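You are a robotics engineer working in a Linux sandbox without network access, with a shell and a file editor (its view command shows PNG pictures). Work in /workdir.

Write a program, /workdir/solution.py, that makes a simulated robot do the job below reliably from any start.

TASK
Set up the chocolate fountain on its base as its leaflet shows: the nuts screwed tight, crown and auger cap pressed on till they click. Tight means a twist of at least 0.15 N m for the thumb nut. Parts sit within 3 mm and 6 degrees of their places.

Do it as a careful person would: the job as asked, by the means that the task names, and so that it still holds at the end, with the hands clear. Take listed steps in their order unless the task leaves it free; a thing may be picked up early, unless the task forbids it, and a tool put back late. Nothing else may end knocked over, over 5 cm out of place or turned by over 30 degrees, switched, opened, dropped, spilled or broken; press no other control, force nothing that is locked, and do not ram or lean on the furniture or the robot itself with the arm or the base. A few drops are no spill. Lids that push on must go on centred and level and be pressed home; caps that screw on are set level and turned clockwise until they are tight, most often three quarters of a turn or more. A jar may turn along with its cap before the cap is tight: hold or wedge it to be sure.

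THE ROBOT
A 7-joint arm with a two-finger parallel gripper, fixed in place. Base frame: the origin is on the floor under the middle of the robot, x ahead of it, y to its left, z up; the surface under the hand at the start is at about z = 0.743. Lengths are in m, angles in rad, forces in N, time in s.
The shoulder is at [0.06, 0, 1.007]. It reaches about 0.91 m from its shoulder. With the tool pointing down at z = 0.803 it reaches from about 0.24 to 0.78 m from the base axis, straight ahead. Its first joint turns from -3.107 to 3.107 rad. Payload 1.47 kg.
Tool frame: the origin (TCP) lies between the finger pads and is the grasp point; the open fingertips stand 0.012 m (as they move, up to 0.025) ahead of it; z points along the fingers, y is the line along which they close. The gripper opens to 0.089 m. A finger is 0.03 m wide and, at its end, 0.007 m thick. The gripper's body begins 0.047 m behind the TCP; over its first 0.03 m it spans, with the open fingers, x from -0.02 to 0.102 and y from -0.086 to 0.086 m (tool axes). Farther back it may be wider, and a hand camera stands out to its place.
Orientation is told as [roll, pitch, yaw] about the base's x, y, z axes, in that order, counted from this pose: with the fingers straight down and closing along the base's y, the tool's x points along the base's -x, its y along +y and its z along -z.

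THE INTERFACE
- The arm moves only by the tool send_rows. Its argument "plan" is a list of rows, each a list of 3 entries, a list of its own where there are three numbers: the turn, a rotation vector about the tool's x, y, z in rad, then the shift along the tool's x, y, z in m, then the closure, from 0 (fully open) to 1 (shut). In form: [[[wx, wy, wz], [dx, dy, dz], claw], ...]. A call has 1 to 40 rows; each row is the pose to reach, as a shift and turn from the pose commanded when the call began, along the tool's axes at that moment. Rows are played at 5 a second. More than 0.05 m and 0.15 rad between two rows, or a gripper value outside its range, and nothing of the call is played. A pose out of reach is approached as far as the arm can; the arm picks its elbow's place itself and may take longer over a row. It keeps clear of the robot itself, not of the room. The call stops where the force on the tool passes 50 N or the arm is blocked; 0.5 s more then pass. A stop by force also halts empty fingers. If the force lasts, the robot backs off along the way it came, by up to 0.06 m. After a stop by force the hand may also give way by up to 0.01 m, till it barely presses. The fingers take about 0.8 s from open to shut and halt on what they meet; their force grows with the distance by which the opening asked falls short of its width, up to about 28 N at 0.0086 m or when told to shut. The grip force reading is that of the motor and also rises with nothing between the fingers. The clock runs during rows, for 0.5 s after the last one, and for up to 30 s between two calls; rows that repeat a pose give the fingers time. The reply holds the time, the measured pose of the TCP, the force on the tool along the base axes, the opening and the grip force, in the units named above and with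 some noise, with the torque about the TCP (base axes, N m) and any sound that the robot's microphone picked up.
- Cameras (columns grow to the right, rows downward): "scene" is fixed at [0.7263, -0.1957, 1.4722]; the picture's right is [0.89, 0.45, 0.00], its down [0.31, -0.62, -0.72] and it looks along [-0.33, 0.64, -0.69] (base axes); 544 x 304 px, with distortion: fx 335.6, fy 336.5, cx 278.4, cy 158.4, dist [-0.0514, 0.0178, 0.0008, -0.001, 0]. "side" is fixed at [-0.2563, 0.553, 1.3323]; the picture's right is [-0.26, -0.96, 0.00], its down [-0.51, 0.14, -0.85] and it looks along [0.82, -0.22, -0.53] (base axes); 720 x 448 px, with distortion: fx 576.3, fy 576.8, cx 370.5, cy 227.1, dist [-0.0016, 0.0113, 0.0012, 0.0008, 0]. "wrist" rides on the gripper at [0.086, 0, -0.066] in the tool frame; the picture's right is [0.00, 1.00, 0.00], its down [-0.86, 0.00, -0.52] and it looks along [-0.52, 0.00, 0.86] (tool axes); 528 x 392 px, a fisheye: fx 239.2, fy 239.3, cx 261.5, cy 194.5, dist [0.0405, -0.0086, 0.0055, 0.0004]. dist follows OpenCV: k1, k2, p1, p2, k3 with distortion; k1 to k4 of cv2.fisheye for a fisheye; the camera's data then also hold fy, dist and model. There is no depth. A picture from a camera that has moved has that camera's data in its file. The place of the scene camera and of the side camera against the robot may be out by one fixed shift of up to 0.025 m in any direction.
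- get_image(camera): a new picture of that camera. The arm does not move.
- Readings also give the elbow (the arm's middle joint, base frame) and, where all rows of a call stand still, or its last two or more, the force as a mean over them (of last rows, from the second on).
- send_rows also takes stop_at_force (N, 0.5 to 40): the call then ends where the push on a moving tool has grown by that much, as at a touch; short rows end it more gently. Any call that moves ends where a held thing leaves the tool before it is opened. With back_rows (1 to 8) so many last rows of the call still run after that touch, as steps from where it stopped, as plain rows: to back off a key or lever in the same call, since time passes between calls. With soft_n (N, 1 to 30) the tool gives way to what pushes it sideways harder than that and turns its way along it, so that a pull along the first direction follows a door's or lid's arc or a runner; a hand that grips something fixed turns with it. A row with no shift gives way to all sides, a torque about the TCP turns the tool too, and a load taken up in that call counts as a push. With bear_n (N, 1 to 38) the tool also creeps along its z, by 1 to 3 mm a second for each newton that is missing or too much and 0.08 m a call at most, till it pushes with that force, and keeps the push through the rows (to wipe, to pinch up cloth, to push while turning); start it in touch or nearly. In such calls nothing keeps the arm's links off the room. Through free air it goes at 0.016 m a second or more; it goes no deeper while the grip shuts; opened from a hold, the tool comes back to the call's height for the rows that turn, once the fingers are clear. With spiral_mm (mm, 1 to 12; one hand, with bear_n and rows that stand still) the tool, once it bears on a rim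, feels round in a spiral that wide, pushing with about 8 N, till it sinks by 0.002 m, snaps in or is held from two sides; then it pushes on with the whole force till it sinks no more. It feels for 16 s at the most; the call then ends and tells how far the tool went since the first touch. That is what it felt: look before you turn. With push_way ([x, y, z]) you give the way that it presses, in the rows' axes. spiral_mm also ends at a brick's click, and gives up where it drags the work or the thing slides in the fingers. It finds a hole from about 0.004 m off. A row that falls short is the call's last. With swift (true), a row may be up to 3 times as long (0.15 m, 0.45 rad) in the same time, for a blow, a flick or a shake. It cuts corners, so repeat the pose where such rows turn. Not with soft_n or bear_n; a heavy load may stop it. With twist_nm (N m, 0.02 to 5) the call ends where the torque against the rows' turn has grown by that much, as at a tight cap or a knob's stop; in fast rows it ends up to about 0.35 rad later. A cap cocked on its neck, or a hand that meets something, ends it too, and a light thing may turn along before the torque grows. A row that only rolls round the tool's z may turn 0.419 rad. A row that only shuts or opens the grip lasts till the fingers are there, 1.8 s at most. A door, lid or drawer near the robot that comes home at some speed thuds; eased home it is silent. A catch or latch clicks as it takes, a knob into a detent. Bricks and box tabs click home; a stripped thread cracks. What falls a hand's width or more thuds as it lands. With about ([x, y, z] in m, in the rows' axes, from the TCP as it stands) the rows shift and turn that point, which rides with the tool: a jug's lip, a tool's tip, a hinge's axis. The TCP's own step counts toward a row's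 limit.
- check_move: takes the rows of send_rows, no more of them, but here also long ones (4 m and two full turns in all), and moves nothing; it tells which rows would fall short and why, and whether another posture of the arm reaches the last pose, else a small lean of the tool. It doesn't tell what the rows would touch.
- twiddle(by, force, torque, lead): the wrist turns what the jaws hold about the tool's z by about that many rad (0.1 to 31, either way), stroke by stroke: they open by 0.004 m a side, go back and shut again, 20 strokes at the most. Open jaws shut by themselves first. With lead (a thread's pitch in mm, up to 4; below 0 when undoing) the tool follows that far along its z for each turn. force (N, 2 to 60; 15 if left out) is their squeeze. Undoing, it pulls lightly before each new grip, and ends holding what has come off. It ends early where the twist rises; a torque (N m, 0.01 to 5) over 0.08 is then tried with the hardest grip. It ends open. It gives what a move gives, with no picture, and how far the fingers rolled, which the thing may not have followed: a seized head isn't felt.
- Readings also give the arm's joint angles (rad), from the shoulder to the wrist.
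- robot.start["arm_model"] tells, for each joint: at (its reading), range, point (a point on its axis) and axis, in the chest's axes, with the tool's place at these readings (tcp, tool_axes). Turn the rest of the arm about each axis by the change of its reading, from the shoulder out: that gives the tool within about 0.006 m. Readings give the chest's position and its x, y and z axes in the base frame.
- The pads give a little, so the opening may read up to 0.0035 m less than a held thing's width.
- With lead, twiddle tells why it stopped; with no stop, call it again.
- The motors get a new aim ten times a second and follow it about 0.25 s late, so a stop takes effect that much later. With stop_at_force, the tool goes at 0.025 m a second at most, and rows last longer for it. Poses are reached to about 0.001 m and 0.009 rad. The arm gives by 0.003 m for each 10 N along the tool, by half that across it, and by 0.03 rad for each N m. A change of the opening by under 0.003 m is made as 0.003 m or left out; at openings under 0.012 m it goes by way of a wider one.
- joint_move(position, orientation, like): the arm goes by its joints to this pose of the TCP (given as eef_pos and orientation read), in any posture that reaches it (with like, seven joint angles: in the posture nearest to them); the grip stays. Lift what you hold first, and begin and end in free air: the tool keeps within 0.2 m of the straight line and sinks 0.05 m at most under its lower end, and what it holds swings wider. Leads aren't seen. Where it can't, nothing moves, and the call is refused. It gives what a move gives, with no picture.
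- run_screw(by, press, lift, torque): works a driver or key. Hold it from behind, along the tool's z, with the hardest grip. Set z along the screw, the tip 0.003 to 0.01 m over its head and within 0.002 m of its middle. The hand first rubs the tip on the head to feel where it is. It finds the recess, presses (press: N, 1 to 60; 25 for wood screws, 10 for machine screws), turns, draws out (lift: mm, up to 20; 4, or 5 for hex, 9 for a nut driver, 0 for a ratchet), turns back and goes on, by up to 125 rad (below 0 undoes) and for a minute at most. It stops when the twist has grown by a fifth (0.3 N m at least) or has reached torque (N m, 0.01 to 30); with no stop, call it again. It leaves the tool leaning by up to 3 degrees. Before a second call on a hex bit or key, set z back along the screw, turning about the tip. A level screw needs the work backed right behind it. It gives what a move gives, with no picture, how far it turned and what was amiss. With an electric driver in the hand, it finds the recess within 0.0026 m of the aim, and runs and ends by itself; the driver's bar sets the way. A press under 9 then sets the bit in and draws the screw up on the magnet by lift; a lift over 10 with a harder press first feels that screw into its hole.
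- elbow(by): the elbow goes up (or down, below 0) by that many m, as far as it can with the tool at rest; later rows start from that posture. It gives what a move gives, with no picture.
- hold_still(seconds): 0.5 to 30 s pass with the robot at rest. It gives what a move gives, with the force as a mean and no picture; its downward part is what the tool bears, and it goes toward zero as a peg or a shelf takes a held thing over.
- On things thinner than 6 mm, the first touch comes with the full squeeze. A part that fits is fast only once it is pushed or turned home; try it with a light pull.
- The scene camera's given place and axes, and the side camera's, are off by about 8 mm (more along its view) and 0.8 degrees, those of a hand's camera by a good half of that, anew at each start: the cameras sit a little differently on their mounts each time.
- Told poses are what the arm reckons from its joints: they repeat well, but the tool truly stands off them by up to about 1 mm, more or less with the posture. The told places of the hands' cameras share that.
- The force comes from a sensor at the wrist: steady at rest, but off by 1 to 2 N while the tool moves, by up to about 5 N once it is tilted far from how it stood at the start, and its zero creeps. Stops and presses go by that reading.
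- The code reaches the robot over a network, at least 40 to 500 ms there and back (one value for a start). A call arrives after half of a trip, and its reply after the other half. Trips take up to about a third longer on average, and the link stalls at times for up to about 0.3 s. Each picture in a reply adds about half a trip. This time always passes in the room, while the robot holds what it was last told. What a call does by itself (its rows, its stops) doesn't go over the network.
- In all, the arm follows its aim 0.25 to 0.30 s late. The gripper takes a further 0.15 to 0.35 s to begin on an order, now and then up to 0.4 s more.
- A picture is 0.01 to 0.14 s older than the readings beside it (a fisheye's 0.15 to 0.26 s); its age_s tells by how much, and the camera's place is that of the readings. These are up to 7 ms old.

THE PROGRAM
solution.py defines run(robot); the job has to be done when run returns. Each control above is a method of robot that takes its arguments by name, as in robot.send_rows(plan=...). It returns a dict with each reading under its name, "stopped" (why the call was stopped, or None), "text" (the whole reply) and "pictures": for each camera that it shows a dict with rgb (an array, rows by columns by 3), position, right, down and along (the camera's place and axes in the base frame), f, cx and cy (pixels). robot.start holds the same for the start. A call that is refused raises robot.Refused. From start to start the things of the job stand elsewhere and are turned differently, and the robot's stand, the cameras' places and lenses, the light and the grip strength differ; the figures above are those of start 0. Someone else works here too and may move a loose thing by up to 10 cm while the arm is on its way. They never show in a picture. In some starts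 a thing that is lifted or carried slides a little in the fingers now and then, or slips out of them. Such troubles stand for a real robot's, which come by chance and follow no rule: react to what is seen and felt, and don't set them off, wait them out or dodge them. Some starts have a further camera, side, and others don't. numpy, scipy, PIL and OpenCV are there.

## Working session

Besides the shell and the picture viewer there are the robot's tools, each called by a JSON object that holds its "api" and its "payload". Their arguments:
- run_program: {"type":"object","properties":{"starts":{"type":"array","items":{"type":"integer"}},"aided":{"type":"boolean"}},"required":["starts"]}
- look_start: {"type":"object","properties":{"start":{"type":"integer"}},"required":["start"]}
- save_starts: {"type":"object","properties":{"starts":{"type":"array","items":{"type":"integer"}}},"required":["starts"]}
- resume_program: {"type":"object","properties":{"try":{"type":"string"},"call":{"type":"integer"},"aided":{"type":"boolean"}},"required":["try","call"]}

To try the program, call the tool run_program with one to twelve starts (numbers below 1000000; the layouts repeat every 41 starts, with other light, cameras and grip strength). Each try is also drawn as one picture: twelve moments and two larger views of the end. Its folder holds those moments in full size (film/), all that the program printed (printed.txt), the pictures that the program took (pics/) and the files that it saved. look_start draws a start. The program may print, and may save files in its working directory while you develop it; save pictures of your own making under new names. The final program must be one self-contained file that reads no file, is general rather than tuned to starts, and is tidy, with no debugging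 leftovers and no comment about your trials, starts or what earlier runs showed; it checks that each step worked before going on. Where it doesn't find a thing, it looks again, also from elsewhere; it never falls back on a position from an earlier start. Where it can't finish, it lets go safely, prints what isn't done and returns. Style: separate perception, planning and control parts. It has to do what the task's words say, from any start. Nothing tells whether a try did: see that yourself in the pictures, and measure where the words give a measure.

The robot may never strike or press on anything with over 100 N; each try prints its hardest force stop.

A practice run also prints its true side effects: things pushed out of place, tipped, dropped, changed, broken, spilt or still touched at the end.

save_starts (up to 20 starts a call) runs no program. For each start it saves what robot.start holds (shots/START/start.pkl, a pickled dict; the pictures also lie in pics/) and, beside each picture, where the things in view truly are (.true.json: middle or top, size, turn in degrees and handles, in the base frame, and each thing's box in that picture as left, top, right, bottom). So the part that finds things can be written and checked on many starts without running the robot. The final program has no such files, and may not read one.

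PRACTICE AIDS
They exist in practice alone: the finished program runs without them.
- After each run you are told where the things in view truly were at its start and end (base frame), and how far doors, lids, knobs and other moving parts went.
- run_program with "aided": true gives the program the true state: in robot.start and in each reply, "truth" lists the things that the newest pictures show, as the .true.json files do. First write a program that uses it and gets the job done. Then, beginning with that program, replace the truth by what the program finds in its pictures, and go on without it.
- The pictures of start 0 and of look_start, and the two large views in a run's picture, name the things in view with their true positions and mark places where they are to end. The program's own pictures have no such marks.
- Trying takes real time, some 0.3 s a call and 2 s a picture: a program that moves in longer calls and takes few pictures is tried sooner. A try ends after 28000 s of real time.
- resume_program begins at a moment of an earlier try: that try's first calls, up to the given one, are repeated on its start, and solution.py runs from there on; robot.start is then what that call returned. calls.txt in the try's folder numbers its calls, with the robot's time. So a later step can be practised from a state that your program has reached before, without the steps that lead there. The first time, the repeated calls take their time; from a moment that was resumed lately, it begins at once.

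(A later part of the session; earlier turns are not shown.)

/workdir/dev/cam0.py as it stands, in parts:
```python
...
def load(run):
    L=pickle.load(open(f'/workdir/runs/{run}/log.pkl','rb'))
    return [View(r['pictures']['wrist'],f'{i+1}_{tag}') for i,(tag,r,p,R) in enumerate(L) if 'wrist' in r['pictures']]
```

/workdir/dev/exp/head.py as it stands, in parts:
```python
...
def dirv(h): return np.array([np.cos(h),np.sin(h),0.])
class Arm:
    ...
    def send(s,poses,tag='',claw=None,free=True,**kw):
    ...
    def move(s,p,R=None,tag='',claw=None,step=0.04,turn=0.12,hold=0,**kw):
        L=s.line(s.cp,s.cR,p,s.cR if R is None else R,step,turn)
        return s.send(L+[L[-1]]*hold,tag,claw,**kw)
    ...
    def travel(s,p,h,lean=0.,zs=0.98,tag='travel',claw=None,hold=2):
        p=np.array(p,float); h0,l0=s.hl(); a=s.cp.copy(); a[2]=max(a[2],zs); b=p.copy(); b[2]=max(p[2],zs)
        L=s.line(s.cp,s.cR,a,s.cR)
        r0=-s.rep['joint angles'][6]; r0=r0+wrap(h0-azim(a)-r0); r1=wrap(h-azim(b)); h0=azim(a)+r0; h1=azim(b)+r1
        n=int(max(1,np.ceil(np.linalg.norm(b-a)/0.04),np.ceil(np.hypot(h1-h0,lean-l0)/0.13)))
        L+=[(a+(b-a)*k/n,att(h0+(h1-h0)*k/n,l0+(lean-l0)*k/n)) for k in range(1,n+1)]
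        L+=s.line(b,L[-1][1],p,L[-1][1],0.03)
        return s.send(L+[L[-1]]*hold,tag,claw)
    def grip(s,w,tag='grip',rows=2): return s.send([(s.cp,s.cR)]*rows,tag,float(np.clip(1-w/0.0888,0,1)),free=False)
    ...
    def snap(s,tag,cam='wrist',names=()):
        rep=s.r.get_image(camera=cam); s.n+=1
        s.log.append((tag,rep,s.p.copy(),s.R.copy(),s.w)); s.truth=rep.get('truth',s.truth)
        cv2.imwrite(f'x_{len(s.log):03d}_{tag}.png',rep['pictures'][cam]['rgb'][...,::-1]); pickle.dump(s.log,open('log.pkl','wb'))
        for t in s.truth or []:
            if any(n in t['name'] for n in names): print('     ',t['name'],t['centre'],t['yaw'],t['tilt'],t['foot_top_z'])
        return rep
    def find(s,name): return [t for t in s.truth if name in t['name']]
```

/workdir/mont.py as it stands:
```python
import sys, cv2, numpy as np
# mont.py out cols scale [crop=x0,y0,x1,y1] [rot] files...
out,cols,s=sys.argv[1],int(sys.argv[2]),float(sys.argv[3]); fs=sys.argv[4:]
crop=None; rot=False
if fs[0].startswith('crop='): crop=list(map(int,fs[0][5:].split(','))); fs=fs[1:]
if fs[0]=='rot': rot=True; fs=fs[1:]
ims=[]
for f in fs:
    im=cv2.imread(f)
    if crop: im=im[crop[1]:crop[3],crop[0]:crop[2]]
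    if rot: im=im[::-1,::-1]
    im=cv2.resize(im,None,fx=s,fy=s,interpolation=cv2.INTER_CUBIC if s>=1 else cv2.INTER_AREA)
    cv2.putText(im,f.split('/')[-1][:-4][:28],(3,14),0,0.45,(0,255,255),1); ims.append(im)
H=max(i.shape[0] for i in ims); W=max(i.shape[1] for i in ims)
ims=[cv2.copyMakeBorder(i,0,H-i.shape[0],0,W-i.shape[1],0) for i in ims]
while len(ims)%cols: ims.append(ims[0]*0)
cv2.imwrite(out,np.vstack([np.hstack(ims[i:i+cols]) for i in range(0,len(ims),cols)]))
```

View /workdir/tmp/a.png

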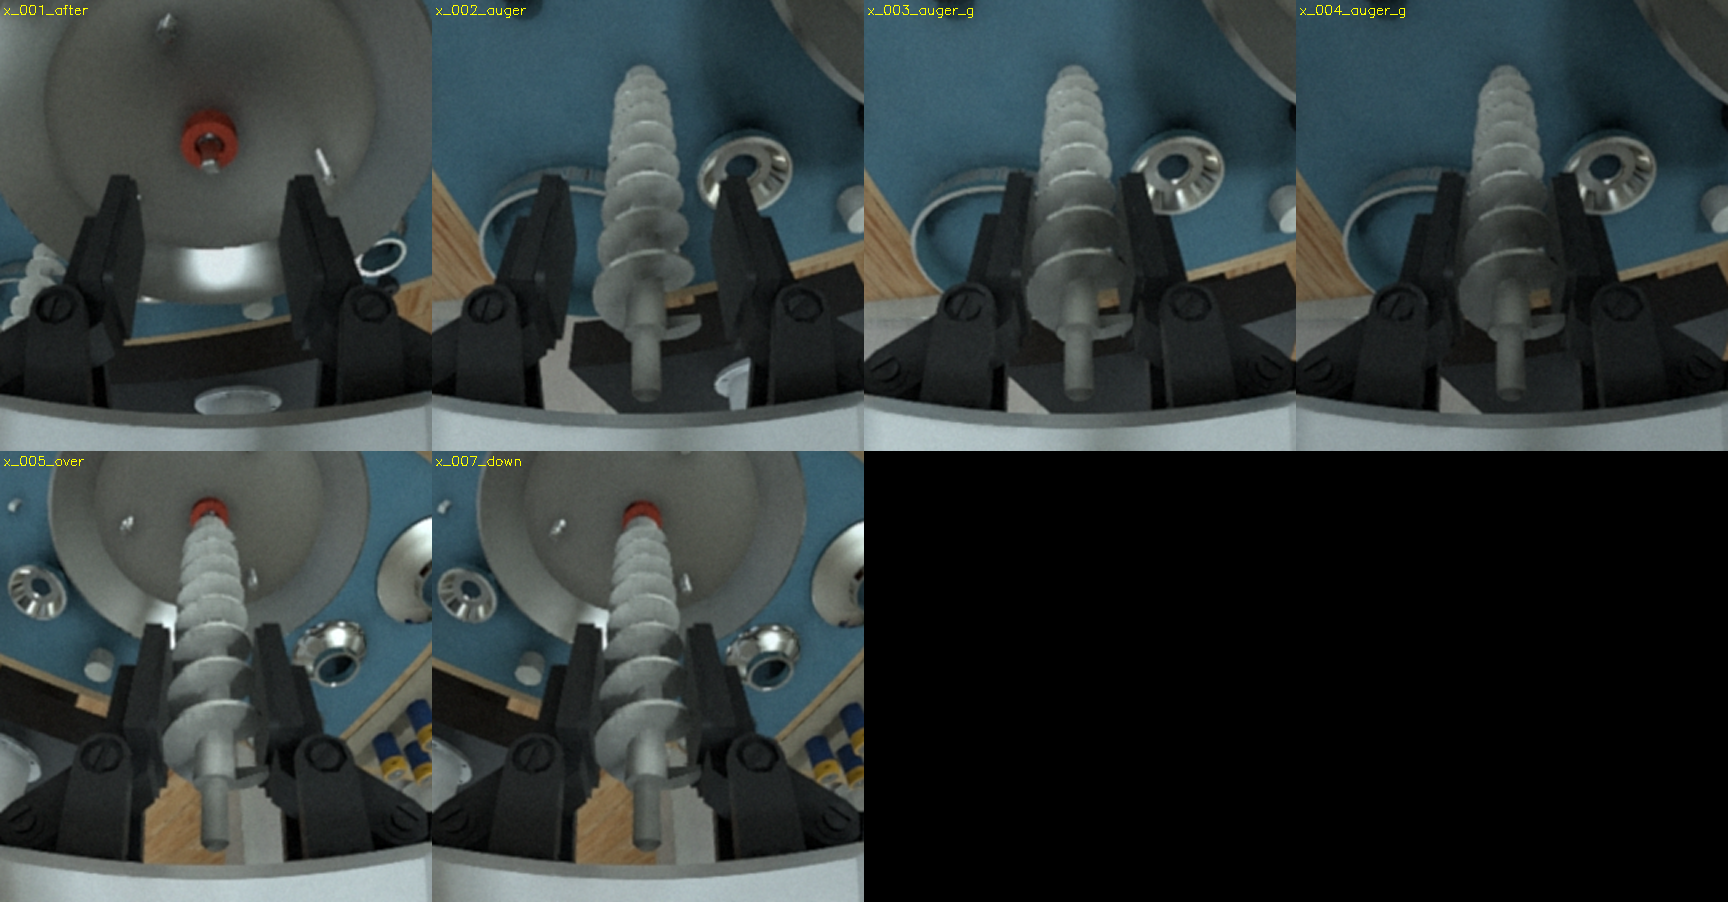

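{"api": "resume_program", "payload": {"try": "008_start4", "call": 91, "aided": true}}

```text
start 4: the program ran to its end; ended at 146 s after 33 calls; force stops 0; side effects: cf auger is still touched; picture: runs/009_start4/film.png
truly, at the start (base frame, m): fountain base middle [0.55, -0.107, 0.791], turned -90.0 degrees; shaft seal middle [0.505, 0.126, 0.748], turned -178.0 degrees; fountain auger middle [0.47, 0.033, 0.824], turned -90.0 degrees; fountain tower middle [0.644, 0.137, 0.821], turned -75.0 degrees; crumb screen middle [0.365, 0.111, 0.755], turned -90.0 degrees; largest tier middle [0.573, -0.335, 0.756], turned -90.0 degrees; large tier middle [0.318, -0.324, 0.756], turned 94.0 degrees; small tier middle [0.448, -0.298, 0.756], turned -93.0 degrees; smallest tier middle [0.378, -0.193, 0.756], turned -99.0 degrees; thumb nut middle [0.544, 0.074, 0.751], turned 97.0 degrees; thumb nut middle [0.306, -0.206, 0.751], turned 32.0 degrees; thumb nut middle [0.412, -0.097, 0.751], turned -77.0 degrees; fountain crown middle [0.404, -0.009, 0.754], turned -67.0 degrees; auger cap middle [0.342, -0.087, 0.757], turned 64.0 degrees; lantern cell middle [0.418, -0.468, 0.774], turned -90.0 degrees; lantern cell middle [0.35, -0.468, 0.774], turned -90.0 degrees
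truly, at the end (base frame, m): fountain base middle [0.55, -0.107, 0.791], turned -90.0 degrees; shaft seal middle [0.551, -0.107, 0.82], turned -175.0 degrees; fountain auger middle [0.551, -0.107, 0.906], turned -82.0 degrees; fountain tower middle [0.644, 0.137, 0.821], turned -75.0 degrees; crumb screen middle [0.365, 0.111, 0.755], turned -90.0 degrees; largest tier middle [0.573, -0.335, 0.756], turned -90.0 degrees; large tier middle [0.318, -0.324, 0.756], turned 94.0 degrees; small tier middle [0.448, -0.298, 0.756], turned -93.0 degrees; smallest tier middle [0.378, -0.193, 0.756], turned -99.0 degrees; thumb nut middle [0.544, 0.074, 0.751], turned 97.0 degrees; thumb nut middle [0.306, -0.206, 0.751], turned 32.0 degrees; thumb nut middle [0.412, -0.097, 0.751], turned -77.0 degrees; fountain crown middle [0.404, -0.009, 0.754], turned -67.0 degrees; auger cap middle [0.342, -0.087, 0.757], turned 64.0 degrees; chocolate fountain leaflet middle [0.814, -0.213, 0.873], turned -82.0 degrees; lantern cell middle [0.418, -0.468, 0.774], turned -90.0 degrees
.0] T=[-0.04, 0.23, -0.02] w=0.0259 g=26.9  mean force: [-1.75, -0.36, 5.03]
15 try8 t=129.2 p=[0.5508, -0.1066, 0.9592] o=[0.007, 0.0, 2.979] F=[1.5, -1.4, -0.3] T=[-0.13, -0.15, 0.0] w=0.0259 g=27.2  mean force: [1.33, -1.15, -0.23]
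      fountain base [0.55, -0.107, 0.791] -90.0 0 [0.743, 0.84]
      fountain auger [0.551, -0.107, 0.914] -82.0 1 [0.833, 0.995]
17 dn t=130.4 p=[0.5508, -0.1067, 0.9581] o=[0.005, -0.002, 2.979] F=[1.0, -1.1, -0.4] T=[-0.06, -0.07, 0.0] w=0.0259 g=27.2  
18 dn t=131.4 p=[0.5506, -0.1066, 0.9576] o=[0.007, 0.0, 2.979] F=[1.3, -1.6, 0.2] T=[-0.09, -0.12, 0.0] w=0.0259 g=27.2  
19 dn t=132.4 p=[0.5507, -0.1066, 0.9561] o=[0.005, -0.002, 2.979] F=[0.9, -1.1, -0.5] T=[-0.05, -0.07, 0.0] w=0.0257 g=27.2  
20 dn t=133.5 p=[0.5506, -0.1068, 0.9548] o=[0.004, -0.003, 2.979] F=[0.5, -0.9, -0.2] T=[-0.01, -0.03, 0.0] w=0.0257 g=27.6  
21 dn t=134.5 p=[0.5509, -0.1066, 0.9536] o=[0.004, -0.003, 2.979] F=[0.5, -0.7, -0.3] T=[0.02, -0.01, 0.0] w=0.0257 g=27.1  
22 dn t=135.5 p=[0.5505, -0.1067, 0.953] o=[0.005, -0.002, 2.979] F=[1.0, -0.9, 0.0] T=[-0.03, -0.06, 0.0] w=0.0257 g=27.1  
23 dn t=136.6 p=[0.5507, -0.1069, 0.9529] o=[0.004, -0.003, 2.979] F=[0.1, -0.5, 2.3] T=[0.02, 0.02, 0.0] w=0.0257 g=27.3  
24 dn t=137.6 p=[0.5508, -0.1069, 0.9529] o=[0.003, -0.006, 2.979] F=[-0.1, -0.3, 4.1] T=[0.04, 0.07, 0.01] w=0.0257 g=26.5  
25 dn t=138.6 p=[0.5505, -0.1068, 0.9529] o=[0.003, -0.002, 2.979] F=[-0.5, -0.3, 5.7] T=[0.03, 0.12, 0.0] w=0.0257 g=27.2  
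26 dn t=139.7 p=[0.5508, -0.1069, 0.9528] o=[0.003, -0.003, 2.979] F=[-0.6, -0.3, 5.5] T=[0.05, 0.09, 0.01] w=0.0257 g=27.4  
27 dn t=140.7 p=[0.551, -0.1069, 0.9524] o=[0.003, -0.005, 2.979] F=[-1.2, -0.2, 7.9] T=[0.06, 0.2, 0.0] w=0.0257 g=27.0  
28 dn t=141.7 p=[0.5508, -0.1067, 0.952] o=[0.005, -0.003, 2.979] F=[-0.7, -0.6, 8.0] T=[0.01, 0.14, 0.0] w=0.0257 g=27.5  
29 dn t=142.8 p=[0.5511, -0.1069, 0.9519] o=[0.003, -0.005, 2.979] F=[-2.2, 0.0, 10.1] T=[0.07, 0.23, 0.0] w=0.0257 g=27.2  
30 dn t=143.8 p=[0.5506, -0.107, 0.9518] o=[0.002, -0.002, 2.979] F=[-1.0, 0.0, 9.7] T=[0.11, 0.08, -0.01] w=0.0257 g=26.8  
31 dn t=144.8 p=[0.5508, -0.1068, 0.9518] o=[0.003, -0.002, 2.979] F=[-1.6, -0.5, 11.2] T=[0.08, 0.15, 0.01] w=0.0257 g=27.4  
32 dn t=145.9 p=[0.551, -0.1068, 0.9518] o=[0.005, -0.002, 2.98] F=[-2.2, -0.6, 12.8] T=[0.07, 0.2, 0.01] w=0.0257 g=27.8  
      shaft seal [0.551, -0.107, 0.82] -175.0 1 [0.815, 0.825]
      fountain auger [0.551, -0.107, 0.906] -82.0 1 [0.825, 0.987]
```

```bash
cd /workdir
python3 - <<'EOF'
import json,glob,numpy as np
for s in range(30):
    T={}
    for f in glob.glob(f'shots/{s}/pics/*.true.json'):
        for t in json.load(open(f))['things']:
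            T[(t['name'],tuple(t['centre']) if 'nut' in t['name'] else 0)]=t
    b=T[('fountain base',0)]; tw=T[('fountain tower',0)]
    r=lambda t:np.hypot(t['centre'][0]-0.06,t['centre'][1])
    az=np.degrees(np.arctan2(b['centre'][1],b['centre'][0]-0.06))
    print(s,'base r %.3f az %.0f stud rel %.0f'%(r(b),az,(b['yaw']+90-az+60)%120-60),'tower r %.2f tilt %d yaw %d'%(r(tw),tw['tilt'],tw['yaw']-b['yaw']),'nut tilts',[t['tilt'] for k,t in T.items() if 'nut' in k[0]],'seal',T.get(('shaft seal',0),{}).get('tilt'),'aug',T[('fountain auger',0)]['yaw']-b['yaw'])
EOF
```

```text
0 base r 0.655 az 43 stud rel -0 tower r 0.75 tilt 0 yaw 141 nut tilts [0, 0, 17] seal 0 aug 2.0
1 base r 0.675 az 35 stud rel 8 tower r 0.77 tilt 2 yaw -94 nut tilts [0, 0, 0] seal 0 aug 2.0
2 base r 0.617 az 44 stud rel -28 tower r 0.55 tilt 0 yaw -94 nut tilts [0, 0, 0] seal 0 aug -91.0
3 base r 0.536 az -24 stud rel 24 tower r 0.49 tilt 0 yaw 183 nut tilts [14, 0, 0] seal 0 aug 0.0
4 base r 0.502 az -12 stud rel 12 tower r 0.60 tilt 3 yaw 15 nut tilts [0, 0, 0] seal 0 aug 0.0
5 base r 0.611 az 39 stud rel 6 tower r 0.61 tilt 0 yaw -101 nut tilts [0, 0, 0] seal 0 aug 0.0
6 base r 0.661 az 39 stud rel 6 tower r 0.74 tilt 0 yaw 179 nut tilts [0, 0, 14] seal 0 aug 0.0
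7 base r 0.502 az -12 stud rel 12 tower r 0.57 tilt 0 yaw -11 nut tilts [0, 0, 0] seal 0 aug 0.0
8 base r 0.515 az -18 stud rel 18 tower r 0.51 tilt 0 yaw -53 nut tilts [0, 0, 14] seal 0 aug 0.0
9 base r 0.532 az -23 stud rel 23 tower r 0.49 tilt 0 yaw 95 nut tilts [0, 0, 12] seal 0 aug 0.0
10 base r 0.684 az 31 stud rel 15 tower r 0.74 tilt 0 yaw -35 nut tilts [14, 0, 0] seal 0 aug -1.0
11 base r 0.692 az 27 stud rel 18 tower r 0.72 tilt 0 yaw -67 nut tilts [0, 0, 0] seal 14 aug 0.0
12 base r 0.668 az 35 stud rel 10 tower r 0.75 tilt 3 yaw 102 nut tilts [0, 0, 0] seal 0 aug 0.0
13 base r 0.562 az 38 stud rel 7 tower r 0.56 tilt 0 yaw 201 nut tilts [0, 0, 0] seal 0 aug 0.0
14 base r 0.658 az 44 stud rel 1 tower r 0.71 tilt 0 yaw 141 nut tilts [0, 0, 15] seal 0 aug 0.0
15 base r 0.624 az 35 stud rel 8 tower r 0.63 tilt 0 yaw 112 nut tilts [0, 0, 0] seal 10 aug 2.0
16 base r 0.682 az 31 stud rel 16 tower r 0.66 tilt 0 yaw 2 nut tilts [12, 0, 0] seal 0 aug -2.0
17 base r 0.668 az 35 stud rel 10 tower r 0.73 tilt 0 yaw 107 nut tilts [0, 0, 16] seal 10 aug 0.0
18 base r 0.576 az 34 stud rel 13 tower r 0.59 tilt 0 yaw -103 nut tilts [0, 0, 0] seal 0 aug -2.0
19 base r 0.613 az -25 stud rel 23 tower r 0.53 tilt 0 yaw 115 nut tilts [0, 0, 0] seal 0 aug 2.0
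20 base r 0.501 az -11 stud rel 9 tower r 0.60 tilt 3 yaw 11 nut tilts [0, 51, 0] seal 0 aug 2.0
21 base r 0.551 az -6 stud rel 42 tower r 0.51 tilt 0 yaw 11 nut tilts [0, 0, 0] seal 0 aug 84.0
22 base r 0.580 az 30 stud rel 13 tower r 0.59 tilt 0 yaw 2 nut tilts [0, 0, 0] seal 0 aug 2.0
23 base r 0.661 az 39 stud rel 6 tower r 0.71 tilt 0 yaw -44 nut tilts [13, 0, 13] seal 0 aug 0.0
24 base r 0.668 az 35 stud rel 10 tower r 0.69 tilt 0 yaw -25 nut tilts [0, 16, 21] seal 0 aug 0.0
25 base r 0.618 az 39 stud rel 8 tower r 0.60 tilt 0 yaw 89 nut tilts [0, 0, 0] seal 0 aug -2.0
26 base r 0.569 az 33 stud rel 12 tower r 0.68 tilt 3 yaw -80 nut tilts [0, 0, 0] seal 0 aug 0.0
27 base r 0.567 az 43 stud rel 1 tower r 0.65 tilt 0 yaw -9 nut tilts [0, 0, 0] seal 0 aug 1.0
28 base r 0.502 az -12 stud rel 12 tower r 0.54 tilt 0 yaw 130 nut tilts [14, 0, 0] seal 0 aug 0.0
29 base r 0.668 az 35 stud rel 10 tower r 0.74 tilt 3 yaw 119 nut tilts [0, 0, 0] seal 0 aug 0.0
```

```bash
cd /workdir/dev && cat > exp/e4.py <<'EOF'
def run(robot):
    a=Arm(robot); b=a.find('fountain base')[0]; B=np.array(b['centre']); B[2]=0.815; B[0]+=0.0003
    c=np.array(a.find('seal')[0]['centre']); A=np.array(a.find('fountain auger')[0]['centre']); t=a.find('tower')[0]
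    print(b,t)
    h=-0.3
    a.travel([c[0],c[1],0.743+0.0015+0.025],h,claw=0.5); a.grip(0.0185)
    a.travel([B[0],B[1],0.815+0.024+0.0265+0.004],h,hold=3)
    a.move([B[0],B[1],0.8415],step=0.003,hold=2,free=False)
    a.grip(0.03); a.move(a.cp+0.02*UP,claw=1-0.0125/0.0888,hold=2)
    a.move(a.cp-0.022*UP,step=0.002,hold=2,free=False,stop_at_force=20)
    a.move(a.cp+0.04*UP,hold=2,claw=0.5); a.snap('after',names=['seal','base'])
    a.travel([A[0],A[1],0.743+0.162-0.035],h,zs=0.96); a.grip(0.0)
    a.travel([B[0],B[1],0.815+0.127+0.027],h,zs=1.0,hold=3)
    a.move([B[0],B[1],0.945],step=0.002,hold=2,free=False,stop_at_force=8); a.grip(0.05); a.move(a.cp+0.08*UP,hold=2); a.snap('after',names=['fountain auger'])
    ty=np.radians(t['yaw']); T=np.array(t['centre'])-0.0113*dirv(ty+np.pi/2)
    d=(np.radians(b['yaw'])-ty+np.pi/3)%(2*np.pi/3)-np.pi/3
    h=0.0
    a.travel([T[0],T[1],0.743+0.160],h,zs=1.03,claw=0.35); a.snap('tower'); a.grip(0.0); a.snap('tower_g',names=['tower'])
    a.travel([B[0],B[1],0.815+0.172+0.160+0.01],h+d,zs=1.16,hold=3); a.snap('over',names=['tower']);a.snap('over','side')
    for z in (0.15,0.12,0.08,0.04,0.024):
        a.move([B[0],B[1],0.815+0.160+z],step=0.004,hold=2,free=False,stop_at_force=6)
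        if a.rep['stopped']: break
    a.snap('down',names=['tower','fountain auger','base']);a.snap('over','side')
    for k in range(30):
        a.move(a.cp-0.001*UP,hold=1,free=False,tag='dn')
        if a.F[2]>8: break
    a.snap('down',names=['tower','fountain auger','base'])
EOF
cat exp/head.py exp/e4.py > ../solution.py
```

```text
(no output)
```

{"api": "run_program", "payload": {"starts": [7], "aided": true}}

```text
start 7: the program ran to its end; ended at 96 s after 61 calls; force stops 0; side effects: cf tower is still touched; picture: runs/010_start7/film.png
truly, at the start (base frame, m): fountain base middle [0.55, -0.107, 0.791], turned -90.0 degrees; shaft seal middle [0.327, -0.094, 0.748], turned -83.0 degrees; fountain auger middle [0.47, 0.033, 0.824], turned -90.0 degrees; fountain tower middle [0.627, 0.07, 0.822], turned -101.0 degrees; crumb screen middle [0.354, 0.107, 0.755], turned -89.0 degrees; largest tier middle [0.638, -0.314, 0.756], turned -7.0 degrees; large tier middle [0.353, -0.343, 0.756], turned -90.0 degrees; small tier middle [0.488, -0.281, 0.756], turned -160.0 degrees; smallest tier middle [0.356, -0.191, 0.756], turned 10.0 degrees; thumb nut middle [0.427, -0.193, 0.751], turned 62.0 degrees; thumb nut middle [0.468, -0.367, 0.751], turned -59.0 degrees; thumb nut middle [0.462, 0.092, 0.751], turned -126.0 degrees; fountain crown middle [0.394, -0.082, 0.754], turned -83.0 degrees; auger cap middle [0.286, -0.258, 0.757], turned -96.0 degrees
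truly, at the end (base frame, m): fountain base middle [0.55, -0.107, 0.791], turned -90.0 degrees; fountain auger middle [0.55, -0.108, 0.913], turned -90.0 degrees; fountain tower middle [0.562, -0.107, 0.894], turned -90.0 degrees; crumb screen middle [0.354, 0.107, 0.755], turned -89.0 degrees; largest tier middle [0.638, -0.314, 0.756], turned -7.0 degrees; large tier middle [0.353, -0.343, 0.756], turned -90.0 degrees; small tier middle [0.488, -0.281, 0.756], turned -160.0 degrees; smallest tier middle [0.356, -0.191, 0.756], turned 10.0 degrees; thumb nut middle [0.427, -0.193, 0.751], turned 62.0 degrees; thumb nut middle [0.468, -0.367, 0.751], turned -59.0 degrees; thumb nut middle [0.462, 0.092, 0.751], turned -126.0 degrees; fountain crown middle [0.394, -0.082, 0.754], turned -83.0 degrees; auger cap middle [0.286, -0.258, 0.757], turned -96.0 degrees; chocolate fountain leaflet middle [0.861, -0.112, 0.873], turned -90.0 degrees; lantern cell middle [0.418, -0.468, 0.774], turned -90.0 degrees
 0.0] w=0.0335 g=28.3  
43 dn t=77.8 p=[0.5508, -0.1064, 0.986] o=[0.005, -0.005, -2.957] F=[0.1, -0.3, -2.7] T=[0.03, 0.03, 0.0] w=0.0335 g=27.2  
44 dn t=79.0 p=[0.5508, -0.1064, 0.9851] o=[0.005, -0.005, -2.957] F=[-0.1, -0.4, -2.6] T=[0.03, 0.0, 0.0] w=0.0335 g=27.8  
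45 dn t=80.0 p=[0.5509, -0.1064, 0.9835] o=[0.005, -0.005, -2.957] F=[-0.1, -0.2, -2.5] T=[0.02, 0.0, -0.01] w=0.0335 g=27.9  
46 dn t=81.1 p=[0.5509, -0.1063, 0.9828] o=[0.005, -0.005, -2.957] F=[-0.2, -0.2, -2.6] T=[0.02, -0.02, -0.01] w=0.0335 g=27.9  
47 dn t=82.1 p=[0.5508, -0.1061, 0.9818] o=[0.005, -0.005, -2.957] F=[-0.2, -0.4, -2.7] T=[0.05, -0.02, -0.01] w=0.0335 g=28.3  
48 dn t=83.2 p=[0.5508, -0.1063, 0.9809] o=[0.005, -0.005, -2.957] F=[-0.1, -0.4, -2.8] T=[0.04, -0.01, -0.01] w=0.0335 g=27.5  
49 dn t=84.3 p=[0.5508, -0.1062, 0.9799] o=[0.005, -0.005, -2.957] F=[0.0, -0.3, -2.6] T=[0.04, 0.0, -0.01] w=0.0335 g=27.9  
50 dn t=85.3 p=[0.5512, -0.1064, 0.9786] o=[0.005, -0.005, -2.957] F=[-0.2, 0.1, -2.6] T=[-0.02, -0.03, -0.01] w=0.0335 g=27.7  
51 dn t=86.4 p=[0.551, -0.1061, 0.9778] o=[0.005, -0.005, -2.957] F=[-0.1, -0.1, -2.4] T=[0.01, -0.01, 0.0] w=0.0335 g=28.2  
52 dn t=87.5 p=[0.551, -0.1063, 0.9771] o=[0.005, -0.005, -2.957] F=[0.2, -0.2, -2.5] T=[0.01, 0.03, -0.01] w=0.0335 g=28.2  
53 dn t=88.5 p=[0.5509, -0.1062, 0.976] o=[0.005, -0.005, -2.957] F=[-0.1, -0.4, -2.5] T=[0.04, -0.02, 0.0] w=0.0335 g=27.7  
54 dn t=89.6 p=[0.5508, -0.1062, 0.9754] o=[0.005, -0.005, -2.957] F=[0.0, -0.4, -2.6] T=[0.04, 0.0, -0.01] w=0.0335 g=27.6  
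55 dn t=90.8 p=[0.551, -0.1062, 0.9744] o=[0.005, -0.005, -2.957] F=[-0.3, -0.3, -1.2] T=[0.03, 0.0, -0.01] w=0.0335 g=28.0  
56 dn t=91.8 p=[0.551, -0.1061, 0.9744] o=[0.007, -0.005, -2.957] F=[-1.1, 0.0, 2.0] T=[0.01, 0.02, -0.03] w=0.0335 g=28.0  
57 dn t=92.9 p=[0.5509, -0.1059, 0.9743] o=[0.009, -0.004, -2.957] F=[0.2, 1.0, 3.5] T=[-0.04, -0.01, -0.04] w=0.0335 g=28.3  
58 dn t=94.0 p=[0.5508, -0.1058, 0.9743] o=[0.009, -0.004, -2.957] F=[-0.3, 1.2, 5.3] T=[-0.07, 0.0, -0.03] w=0.0335 g=27.6  
59 dn t=95.0 p=[0.5508, -0.1058, 0.9743] o=[0.009, -0.004, -2.957] F=[-0.6, 1.3, 6.7] T=[-0.08, 0.1, -0.02] w=0.0335 g=28.2  
60 dn t=96.1 p=[0.5508, -0.1057, 0.9742] o=[0.009, -0.004, -2.957] F=[-1.4, 1.1, 8.1] T=[-0.02, 0.11, -0.03] w=0.0335 g=28.0  
      fountain base [0.55, -0.107, 0.791] -90.0 0 [0.743, 0.84]
      fountain auger [0.55, -0.108, 0.913] -90.0 1 [0.832, 0.994]
      fountain tower [0.562, -0.107, 0.894] -90.0 0 [0.815, 0.973]
```

```bash
cd /workdir && head -42 runs/010_start7/printed.txt | cut -c1-250; python3 mont.py tmp/a.png 4 0.85 runs/010_start7/x_*.png
```

```text
{'name': 'fountain base', 'centre': [0.55, -0.107, 0.791], 'size': [0.188, 0.188, 0.097], 'yaw': -90.0, 'tilt': 0, 'foot_top_z': [0.743, 0.84]} {'name': 'fountain tower', 'centre': [0.627, 0.07, 0.822], 'size': [0.107, 0.094, 0.158], 'yaw': -101.0, '
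1 travel t=8.8 p=[0.3268, -0.0938, 0.7694] o=[0.002, -0.002, 2.842] F=[-0.4, -0.2, -0.1] T=[0.02, -0.05, -0.01] w=0.0447 g=0.0  mean force: [0.37, -0.27, -0.45]
2 grip t=10.5 p=[0.3267, -0.0938, 0.7695] o=[0.002, -0.002, 2.842] F=[0.2, -0.1, 0.2] T=[0.02, 0.02, -0.01] w=0.0187 g=3.5  mean force: [0.03, -0.22, 0.03]
3 travel t=14.9 p=[0.5504, -0.1069, 0.8693] o=[0.0, -0.004, 2.843] F=[-0.1, 0.0, -0.5] T=[0.0, -0.01, -0.01] w=0.0187 g=3.7  mean force: [0.23, -0.11, -0.56]
4  t=18.0 p=[0.5515, -0.1069, 0.8463] o=[-0.002, 0.003, 2.843] F=[-1.3, 0.8, 8.2] T=[0.04, 0.11, -0.01] w=0.0203 g=4.8  mean force: [-1.45, 0.74, 8.1]
5 grip t=20.3 p=[0.5515, -0.1069, 0.8462] o=[-0.002, 0.002, 2.843] F=[-0.1, -0.2, -0.3] T=[0.03, -0.01, 0.0] w=0.0299 g=0.0  mean force: [0.13, -0.05, -0.15]
6  t=21.6 p=[0.5502, -0.1072, 0.8614] o=[-0.002, 0.003, 2.843] F=[-0.1, -0.3, -0.4] T=[0.04, -0.02, 0.0] w=0.012 g=0.1  mean force: [-0.13, -0.18, -0.23]
7  t=23.9 p=[0.5499, -0.1067, 0.8581] o=[-0.002, 0.0, 2.843] F=[-2.1, 0.3, 1.8] T=[0.02, 0.01, -0.01] w=0.012 g=0.2 stopped in row 9: the force on the tool changed by as much as was asked; the commanded pose now lies on the row's line, as far along a
8  t=25.4 p=[0.5501, -0.1067, 0.8977] o=[-0.002, 0.0, 2.843] F=[0.0, -0.5, -0.4] T=[0.08, 0.0, -0.02] w=0.0439 g=0.1  mean force: [-0.23, -0.26, -0.12]
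      fountain base [0.55, -0.107, 0.791] -90.0 0 [0.743, 0.84]
      shaft seal [0.551, -0.107, 0.828] -85.0 5 [0.822, 0.834]
10 travel t=28.7 p=[0.4701, 0.0331, 0.8692] o=[0.0, 0.0, 2.843] F=[0.1, 0.0, -0.3] T=[0.0, 0.01, -0.01] w=0.0439 g=0.0  mean force: [0.12, -0.16, -0.58]
11 grip t=30.1 p=[0.4701, 0.033, 0.8694] o=[0.0, 0.0, 2.843] F=[-0.2, -0.5, -0.4] T=[0.04, -0.02, -0.01] w=0.026 g=28.1  mean force: [-0.05, -0.18, -0.26]
12 travel t=33.6 p=[0.5502, -0.1072, 0.9688] o=[-0.002, 0.0, 2.843] F=[-0.3, -0.1, -0.9] T=[0.01, -0.04, -0.01] w=0.026 g=28.4  mean force: [0.05, -0.14, -0.76]
13  t=36.2 p=[0.5506, -0.1072, 0.9583] o=[-0.002, 0.0, 2.843] F=[-0.5, -0.2, 0.2] T=[0.03, -0.02, 0.0] w=0.026 g=28.3 stopped in row 10: the force on the tool changed by as much as was asked; the commanded pose now lies on the row's line, as far alon
14 grip t=37.8 p=[0.5507, -0.1072, 0.9583] o=[-0.002, 0.0, 2.843] F=[-0.3, 0.0, -0.2] T=[-0.01, -0.03, 0.0] w=0.0504 g=0.0  mean force: [-0.13, -0.09, -0.16]
15  t=39.3 p=[0.5505, -0.107, 1.0386] o=[-0.002, 0.0, 2.843] F=[-0.3, -0.2, -0.4] T=[0.03, -0.04, -0.01] w=0.0504 g=0.1  mean force: [-0.45, -0.02, 0.0]
      fountain auger [0.55, -0.108, 0.913] -90.0 1 [0.832, 0.994]
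17 travel t=43.2 p=[0.6164, 0.0722, 0.9022] o=[0.002, -0.007, 3.134] F=[0.0, -0.1, -0.3] T=[0.01, 0.0, -0.01] w=0.0577 g=0.0  mean force: [0.11, -0.24, -0.45]
19 grip t=45.2 p=[0.6164, 0.0723, 0.9024] o=[0.004, -0.007, 3.134] F=[-0.6, 0.1, -0.1] T=[0.0, -0.04, -0.01] w=0.0335 g=27.8  mean force: [-0.14, 0.07, -0.21]
      fountain tower [0.627, 0.07, 0.822] -101.0 1 [0.743, 0.902]
21 travel t=49.3 p=[0.5506, -0.1058, 1.1571] o=[0.005, -0.005, -2.956] F=[0.0, -0.3, -2.5] T=[0.04, 0.01, 0.0] w=0.0335 g=28.2  mean force: [0.1, -0.25, -2.63]
      fountain tower [0.561, -0.107, 1.077] -90.0 0 [0.998, 1.156]
24  t=52.4 p=[0.5509, -0.1064, 1.1245] o=[0.005, -0.005, -2.956] F=[0.3, -0.2, -2.5] T=[0.02, 0.06, -0.01] w=0.0335 g=28.4  mean force: [0.07, -0.2, -2.59]
25  t=55.1 p=[0.5509, -0.106, 1.095] o=[0.005, -0.005, -2.956] F=[-0.1, -0.3, -2.2] T=[0.04, -0.02, -0.01] w=0.0335 g=27.9  mean force: [-0.01, -0.33, -2.58]
26  t=58.3 p=[0.551, -0.1064, 1.055] o=[0.005, -0.005, -2.956] F=[-0.1, -0.5, -2.4] T=[0.06, -0.01, 0.0] w=0.0335 g=28.4  mean force: [-0.07, -0.43, -2.59]
27  t=61.6 p=[0.5508, -0.1065, 1.014] o=[0.005, -0.005, -2.956] F=[-0.2, -0.1, -2.8] T=[0.01, -0.02, 0.0] w=0.0335 g=28.1  mean force: [-0.08, -0.33, -2.61]
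28  t=63.5 p=[0.5506, -0.1067, 0.9989] o=[0.005, -0.005, -2.956] F=[-0.3, -0.3, -2.8] T=[0.04, -0.05, -0.01] w=0.0335 g=28.2  mean force: [-0.06, -0.33, -2.59]
      fountain base [0.55, -0.107, 0.791] -90.0 0 [0.743, 0.84]
      fountain auger [0.55, -0.108, 0.913] -90.0 1 [0.832, 0.994]
      fountain tower [0.562, -0.107, 0.919] -90.0 0 [0.839, 0.998]
31 dn t=65.0 p=[0.551, -0.1067, 0.9977] o=[0.005, -0.007, -2.957] F=[0.0, -0.4, -2.8] T=[0.05, 0.0, 0.0] w=0.0335 g=27.6  
32 dn t=66.0 p=[0.5508, -0.1065, 0.9966] o=[0.005, -0.005, -2.957] F=[-0.2, -0.3, -2.2] T=[0.04, -0.03, 0.0] w=0.0335 g=27.6  
33 dn t=67.1 p=[0.5509, -0.1065, 0.996] o=[0.005, -0.005, -2.957] F=[-0.4, -0.5, -2.6] T=[0.06, -0.06, 0.0] w=0.0335 g=28.1  
34 dn t=68.2 p=[0.5507, -0.1065, 0.9948] o=[0.005, -0.005, -2.957] F=[-0.3, -0.2, -2.6] T=[0.03, -0.05, 0.0] w=0.0335 g=28.1  
35 dn t=69.2 p=[0.5508, -0.1066, 0.9939] o=[0.005, -0.005, -2.957] F=[-0.4, -0.4, -2.7] T=[0.06, -0.06, 0.01] w=0.0335 g=27.9  
36 dn t=70.3 p=[0.5509, -0.1063, 0.993] o=[0.005, -0.005, -2.957] F=[0.0, -0.3, -2.5] T=[0.05, 0.0, 0.0] w=0.0335 g=27.2  
37 dn t=71.3 p=[0.5508, -0.1065, 0.9917] o=[0.005, -0.005, -2.957] F=[0.1, -0.3, -2.8] T=[0.03, 0.0, 0.0] w=0.0335 g=27.9  
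38 dn t=72.5 p=[0.551, -0.1064, 0.9909] o=[0.005, -0.005, -2.957] F=[-0.3, -0.4, -2.5] T=[0.06, -0.05, 0.0] w=0.0335 g=27.8  
39 dn t=73.6 p=[0.5509, -0.1063, 0.9899] o=[0.005, -0.005, -2.957] F=[0.0, -0.4, -2.4] T=[0.05, 0.0, 0.0] w=0.0335 g=28.2  
40 dn t=74.6 p=[0.5508, -0.1064, 0.9891] o=[0.005, -0.005, -2.957] F=[0.0, -0.3, -2.6] T=[0.05, 0.0, 0.0] w=0.0335 g=27.6  
41 dn t=75.7 p=[0.5508, -0.1066, 0.9878] o=[0.005, -0.005, -2.957] F=[0.1, -0.4, -2.5] T=[0.04, 0.01, 0.0] w=0.0335 g=28.2  
```

View /workdir/tmp/a.png

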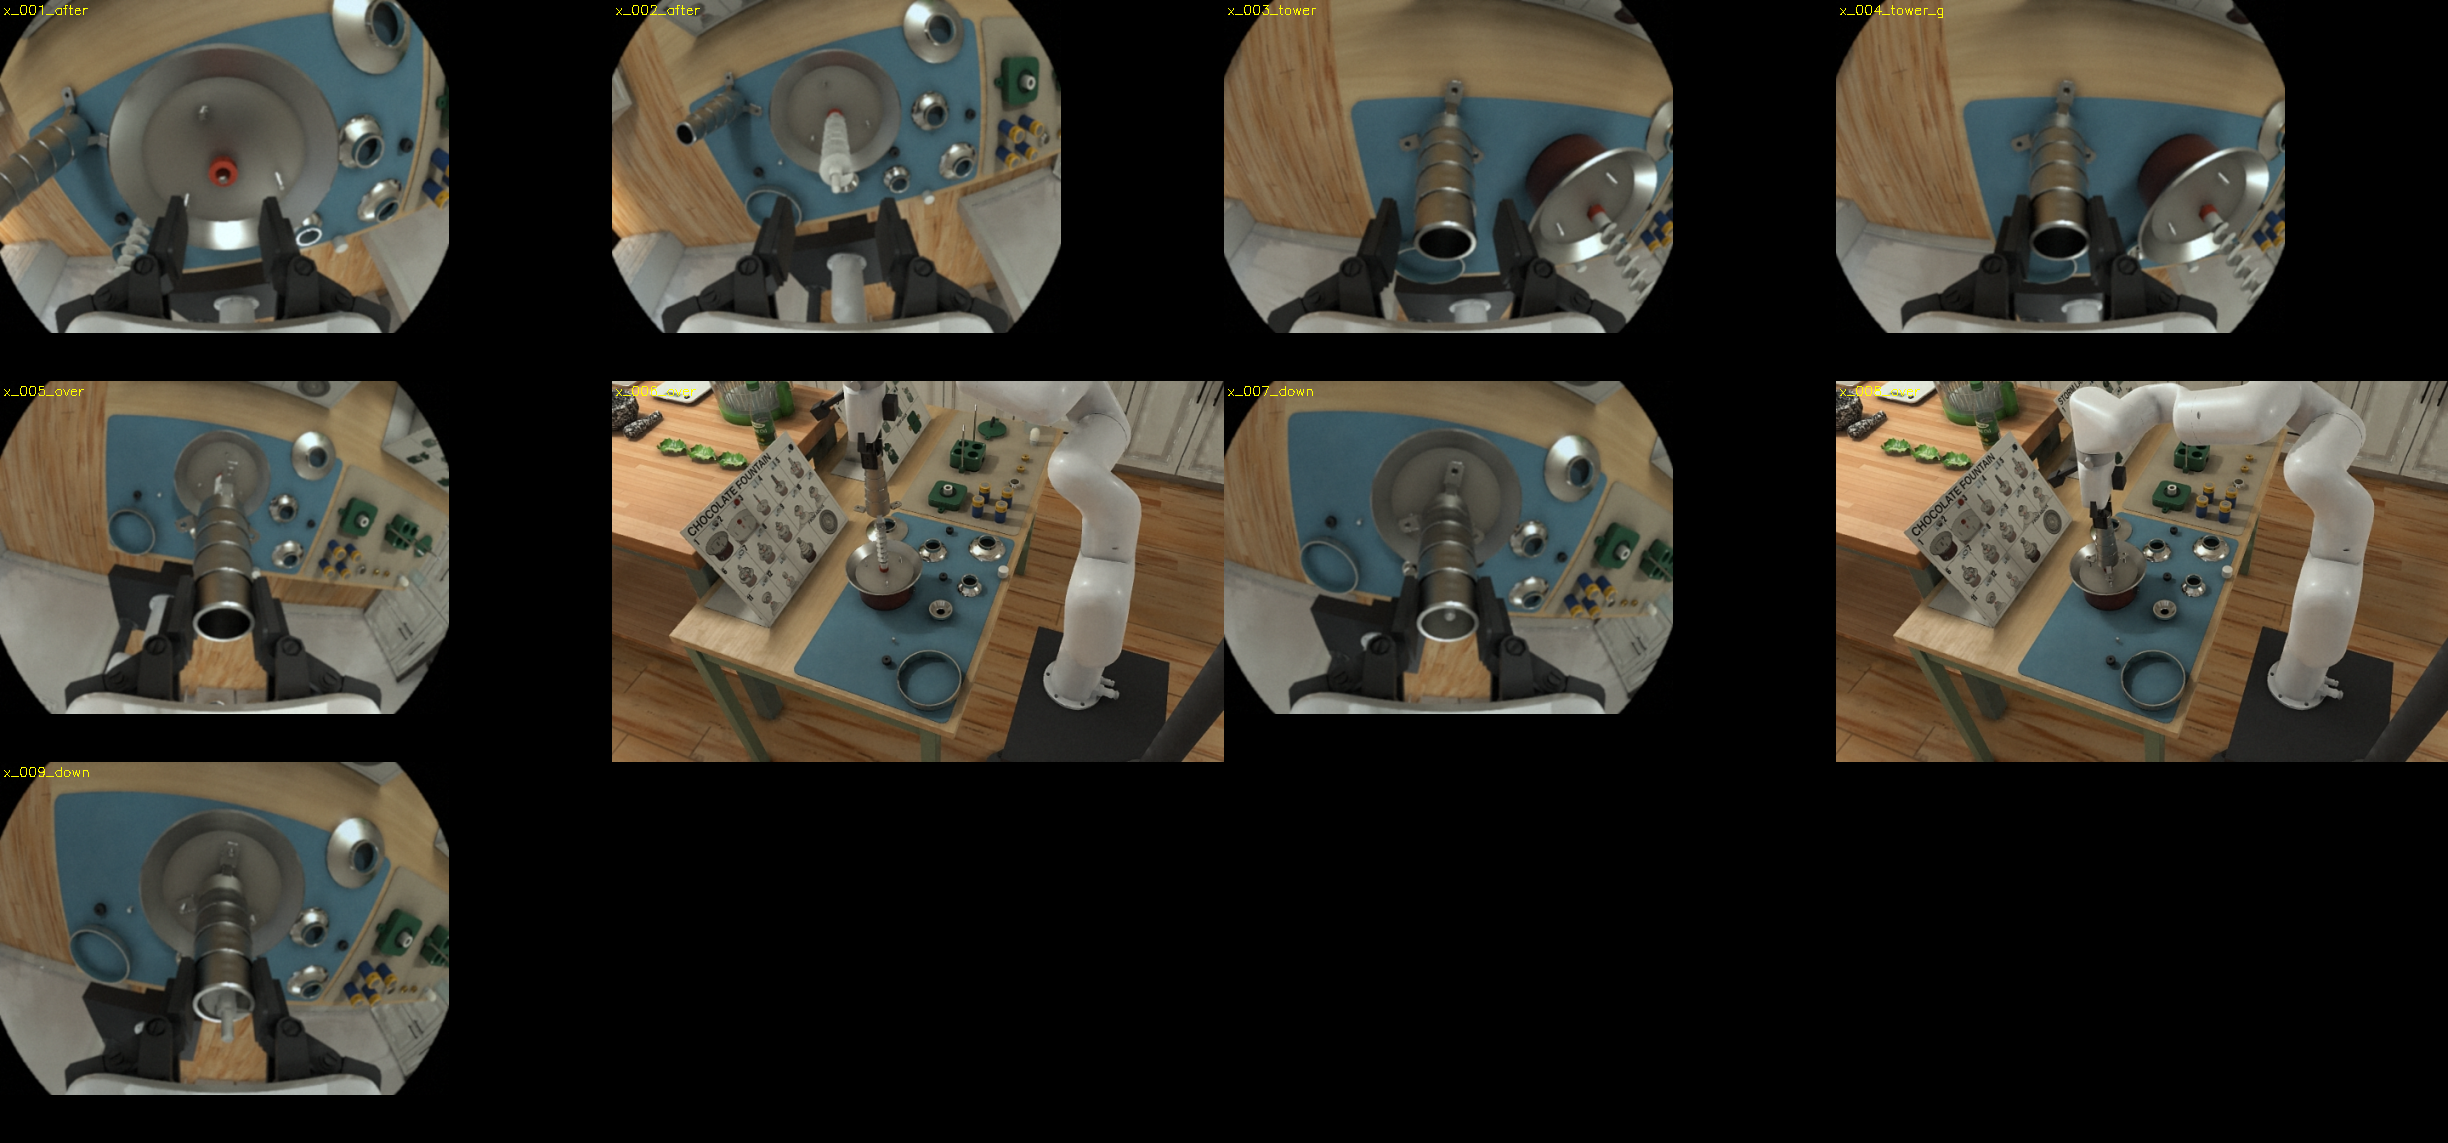

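```bash
cd /workdir/dev && grep -m1 "stopped in row" ../runs/010_start7/printed.txt | cut -c150-; cat > exp/e5.py <<'EOF'
def run(robot):
    a=Arm(robot); a.claw=1-0.0125/0.0888
    a.move([0.5503,-0.107,0.859],hold=2)
    for f in (8,14,20,26,32,38):
        a.send([(a.cp,a.cR)]*10,f'bear{f}',bear_n=f,soft_n=1.0)
        if a.p[2]<0.8506: break
    a.snap('d',names=['seal','base'])
    a.move(a.cp+0.04*UP,hold=2,claw=0.5); a.snap('after',names=['seal','base'])
EOF
cat exp/head.py exp/e5.py > ../solution.py
```

```text
e tool changed by as much as was asked; the commanded pose now lies on the row's line, as far along as the tool got stopped in row 9: the force on the tool changed by as much as was asked; the commanded pose now lies on the row's line, as far along as the tool got
```

{"api": "resume_program", "payload": {"try": "010_start7", "call": 6, "aided": true}}

```text
start 7: the program ran to its end; ended at 36 s after 8 calls; force stops 0; side effects: none; picture: runs/011_start7/film.png
truly, at the start (base frame, m): fountain base middle [0.55, -0.107, 0.791], turned -90.0 degrees; shaft seal middle [0.327, -0.094, 0.748], turned -83.0 degrees; fountain auger middle [0.47, 0.033, 0.824], turned -90.0 degrees; fountain tower middle [0.627, 0.07, 0.822], turned -101.0 degrees; crumb screen middle [0.354, 0.107, 0.755], turned -89.0 degrees; largest tier middle [0.638, -0.314, 0.756], turned -7.0 degrees; large tier middle [0.353, -0.343, 0.756], turned -90.0 degrees; small tier middle [0.488, -0.281, 0.756], turned -160.0 degrees; smallest tier middle [0.356, -0.191, 0.756], turned 10.0 degrees; thumb nut middle [0.427, -0.193, 0.751], turned 62.0 degrees; thumb nut middle [0.468, -0.367, 0.751], turned -59.0 degrees; thumb nut middle [0.462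, 0.092, 0.751], turned -126.0 degrees; fountain crown middle [0.394, -0.082, 0.754], turned -83.0 degrees; auger cap middle [0.286, -0.258, 0.757], turned -96.0 degrees
truly, at the end (base frame, m): fountain base middle [0.55, -0.107, 0.791], turned -90.0 degrees; shaft seal middle [0.55, -0.107, 0.82], turned -84.0 degrees; fountain auger middle [0.47, 0.033, 0.824], turned -90.0 degrees; fountain tower middle [0.627, 0.07, 0.822], turned -101.0 degrees; crumb screen middle [0.354, 0.107, 0.755], turned -89.0 degrees; largest tier middle [0.638, -0.314, 0.756], turned -7.0 degrees; large tier middle [0.353, -0.343, 0.756], turned -90.0 degrees; small tier middle [0.488, -0.281, 0.756], turned -160.0 degrees; smallest tier middle [0.356, -0.191, 0.756], turned 10.0 degrees; thumb nut middle [0.427, -0.193, 0.751], turned 62.0 degrees; thumb nut middle [0.468, -0.367, 0.751], turned -59.0 degrees; thumb nut middle [0.462, 0.092, 0.751], turned -126.0 degrees; fountain crown middle [0.394, -0.082, 0.754], turned -83.0 degrees; auger cap middle [0.286, -0.258, 0.757], turned -96.0 degrees; chocolate fountain leaflet middle [0.861, -0.112, 0.873], turned -90.0 degrees; lantern cell middle [0.418, -0.468, 0.774], turned -90.0 degrees
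1  t=22.8 p=[0.5508, -0.1064, 0.8591] o=[-0.002, 0.002, 2.843] F=[0.0, 0.0, 0.0] T=[-0.01, 0.01, -0.01] w=0.012 g=0.0  mean force: [0.0, -0.11, -0.23]
2 bear8 t=25.5 p=[0.551, -0.1066, 0.858] o=[-0.002, -0.002, 2.843] F=[-0.6, -0.6, 8.8] T=[0.02, 0.09, 0.01] w=0.012 g=0.2  mean force: [-0.97, -0.14, 7.16]
3 bear14 t=28.2 p=[0.551, -0.1066, 0.858] o=[-0.002, 0.0, 2.845] F=[0.8, -0.1, 12.6] T=[0.08, 0.03, -0.01] w=0.012 g=0.5  mean force: [-0.96, -0.14, 13.07]
4 bear20 t=30.8 p=[0.5498, -0.1061, 0.8527] o=[0.002, -0.014, 2.843] F=[0.7, -0.5, 12.7] T=[0.02, -0.01, 0.0] w=0.0125 g=0.2  mean force: [-0.19, -0.15, 17.21]
5 bear26 t=33.6 p=[0.5495, -0.1061, 0.8496] o=[0.002, -0.002, 2.843] F=[0.6, -0.6, 25.0] T=[-0.09, 0.07, 0.0] w=0.0125 g=1.2  mean force: [-1.28, 0.09, 23.22]
      fountain base [0.55, -0.107, 0.791] -90.0 0 [0.743, 0.84]
      shaft seal [0.55, -0.107, 0.82] -84.0 0 [0.815, 0.825]
7  t=35.3 p=[0.5435, -0.1046, 0.8707] o=[0.004, -0.031, 2.843] F=[-0.2, 0.0, -0.4] T=[-0.01, -0.02, -0.01] w=0.0445 g=0.0  mean force: [-0.21, 0.06, -0.03]
      fountain base [0.55, -0.107, 0.791] -90.0 0 [0.743, 0.84]
      shaft seal [0.55, -0.107, 0.82] -84.0 0 [0.815, 0.825]
```

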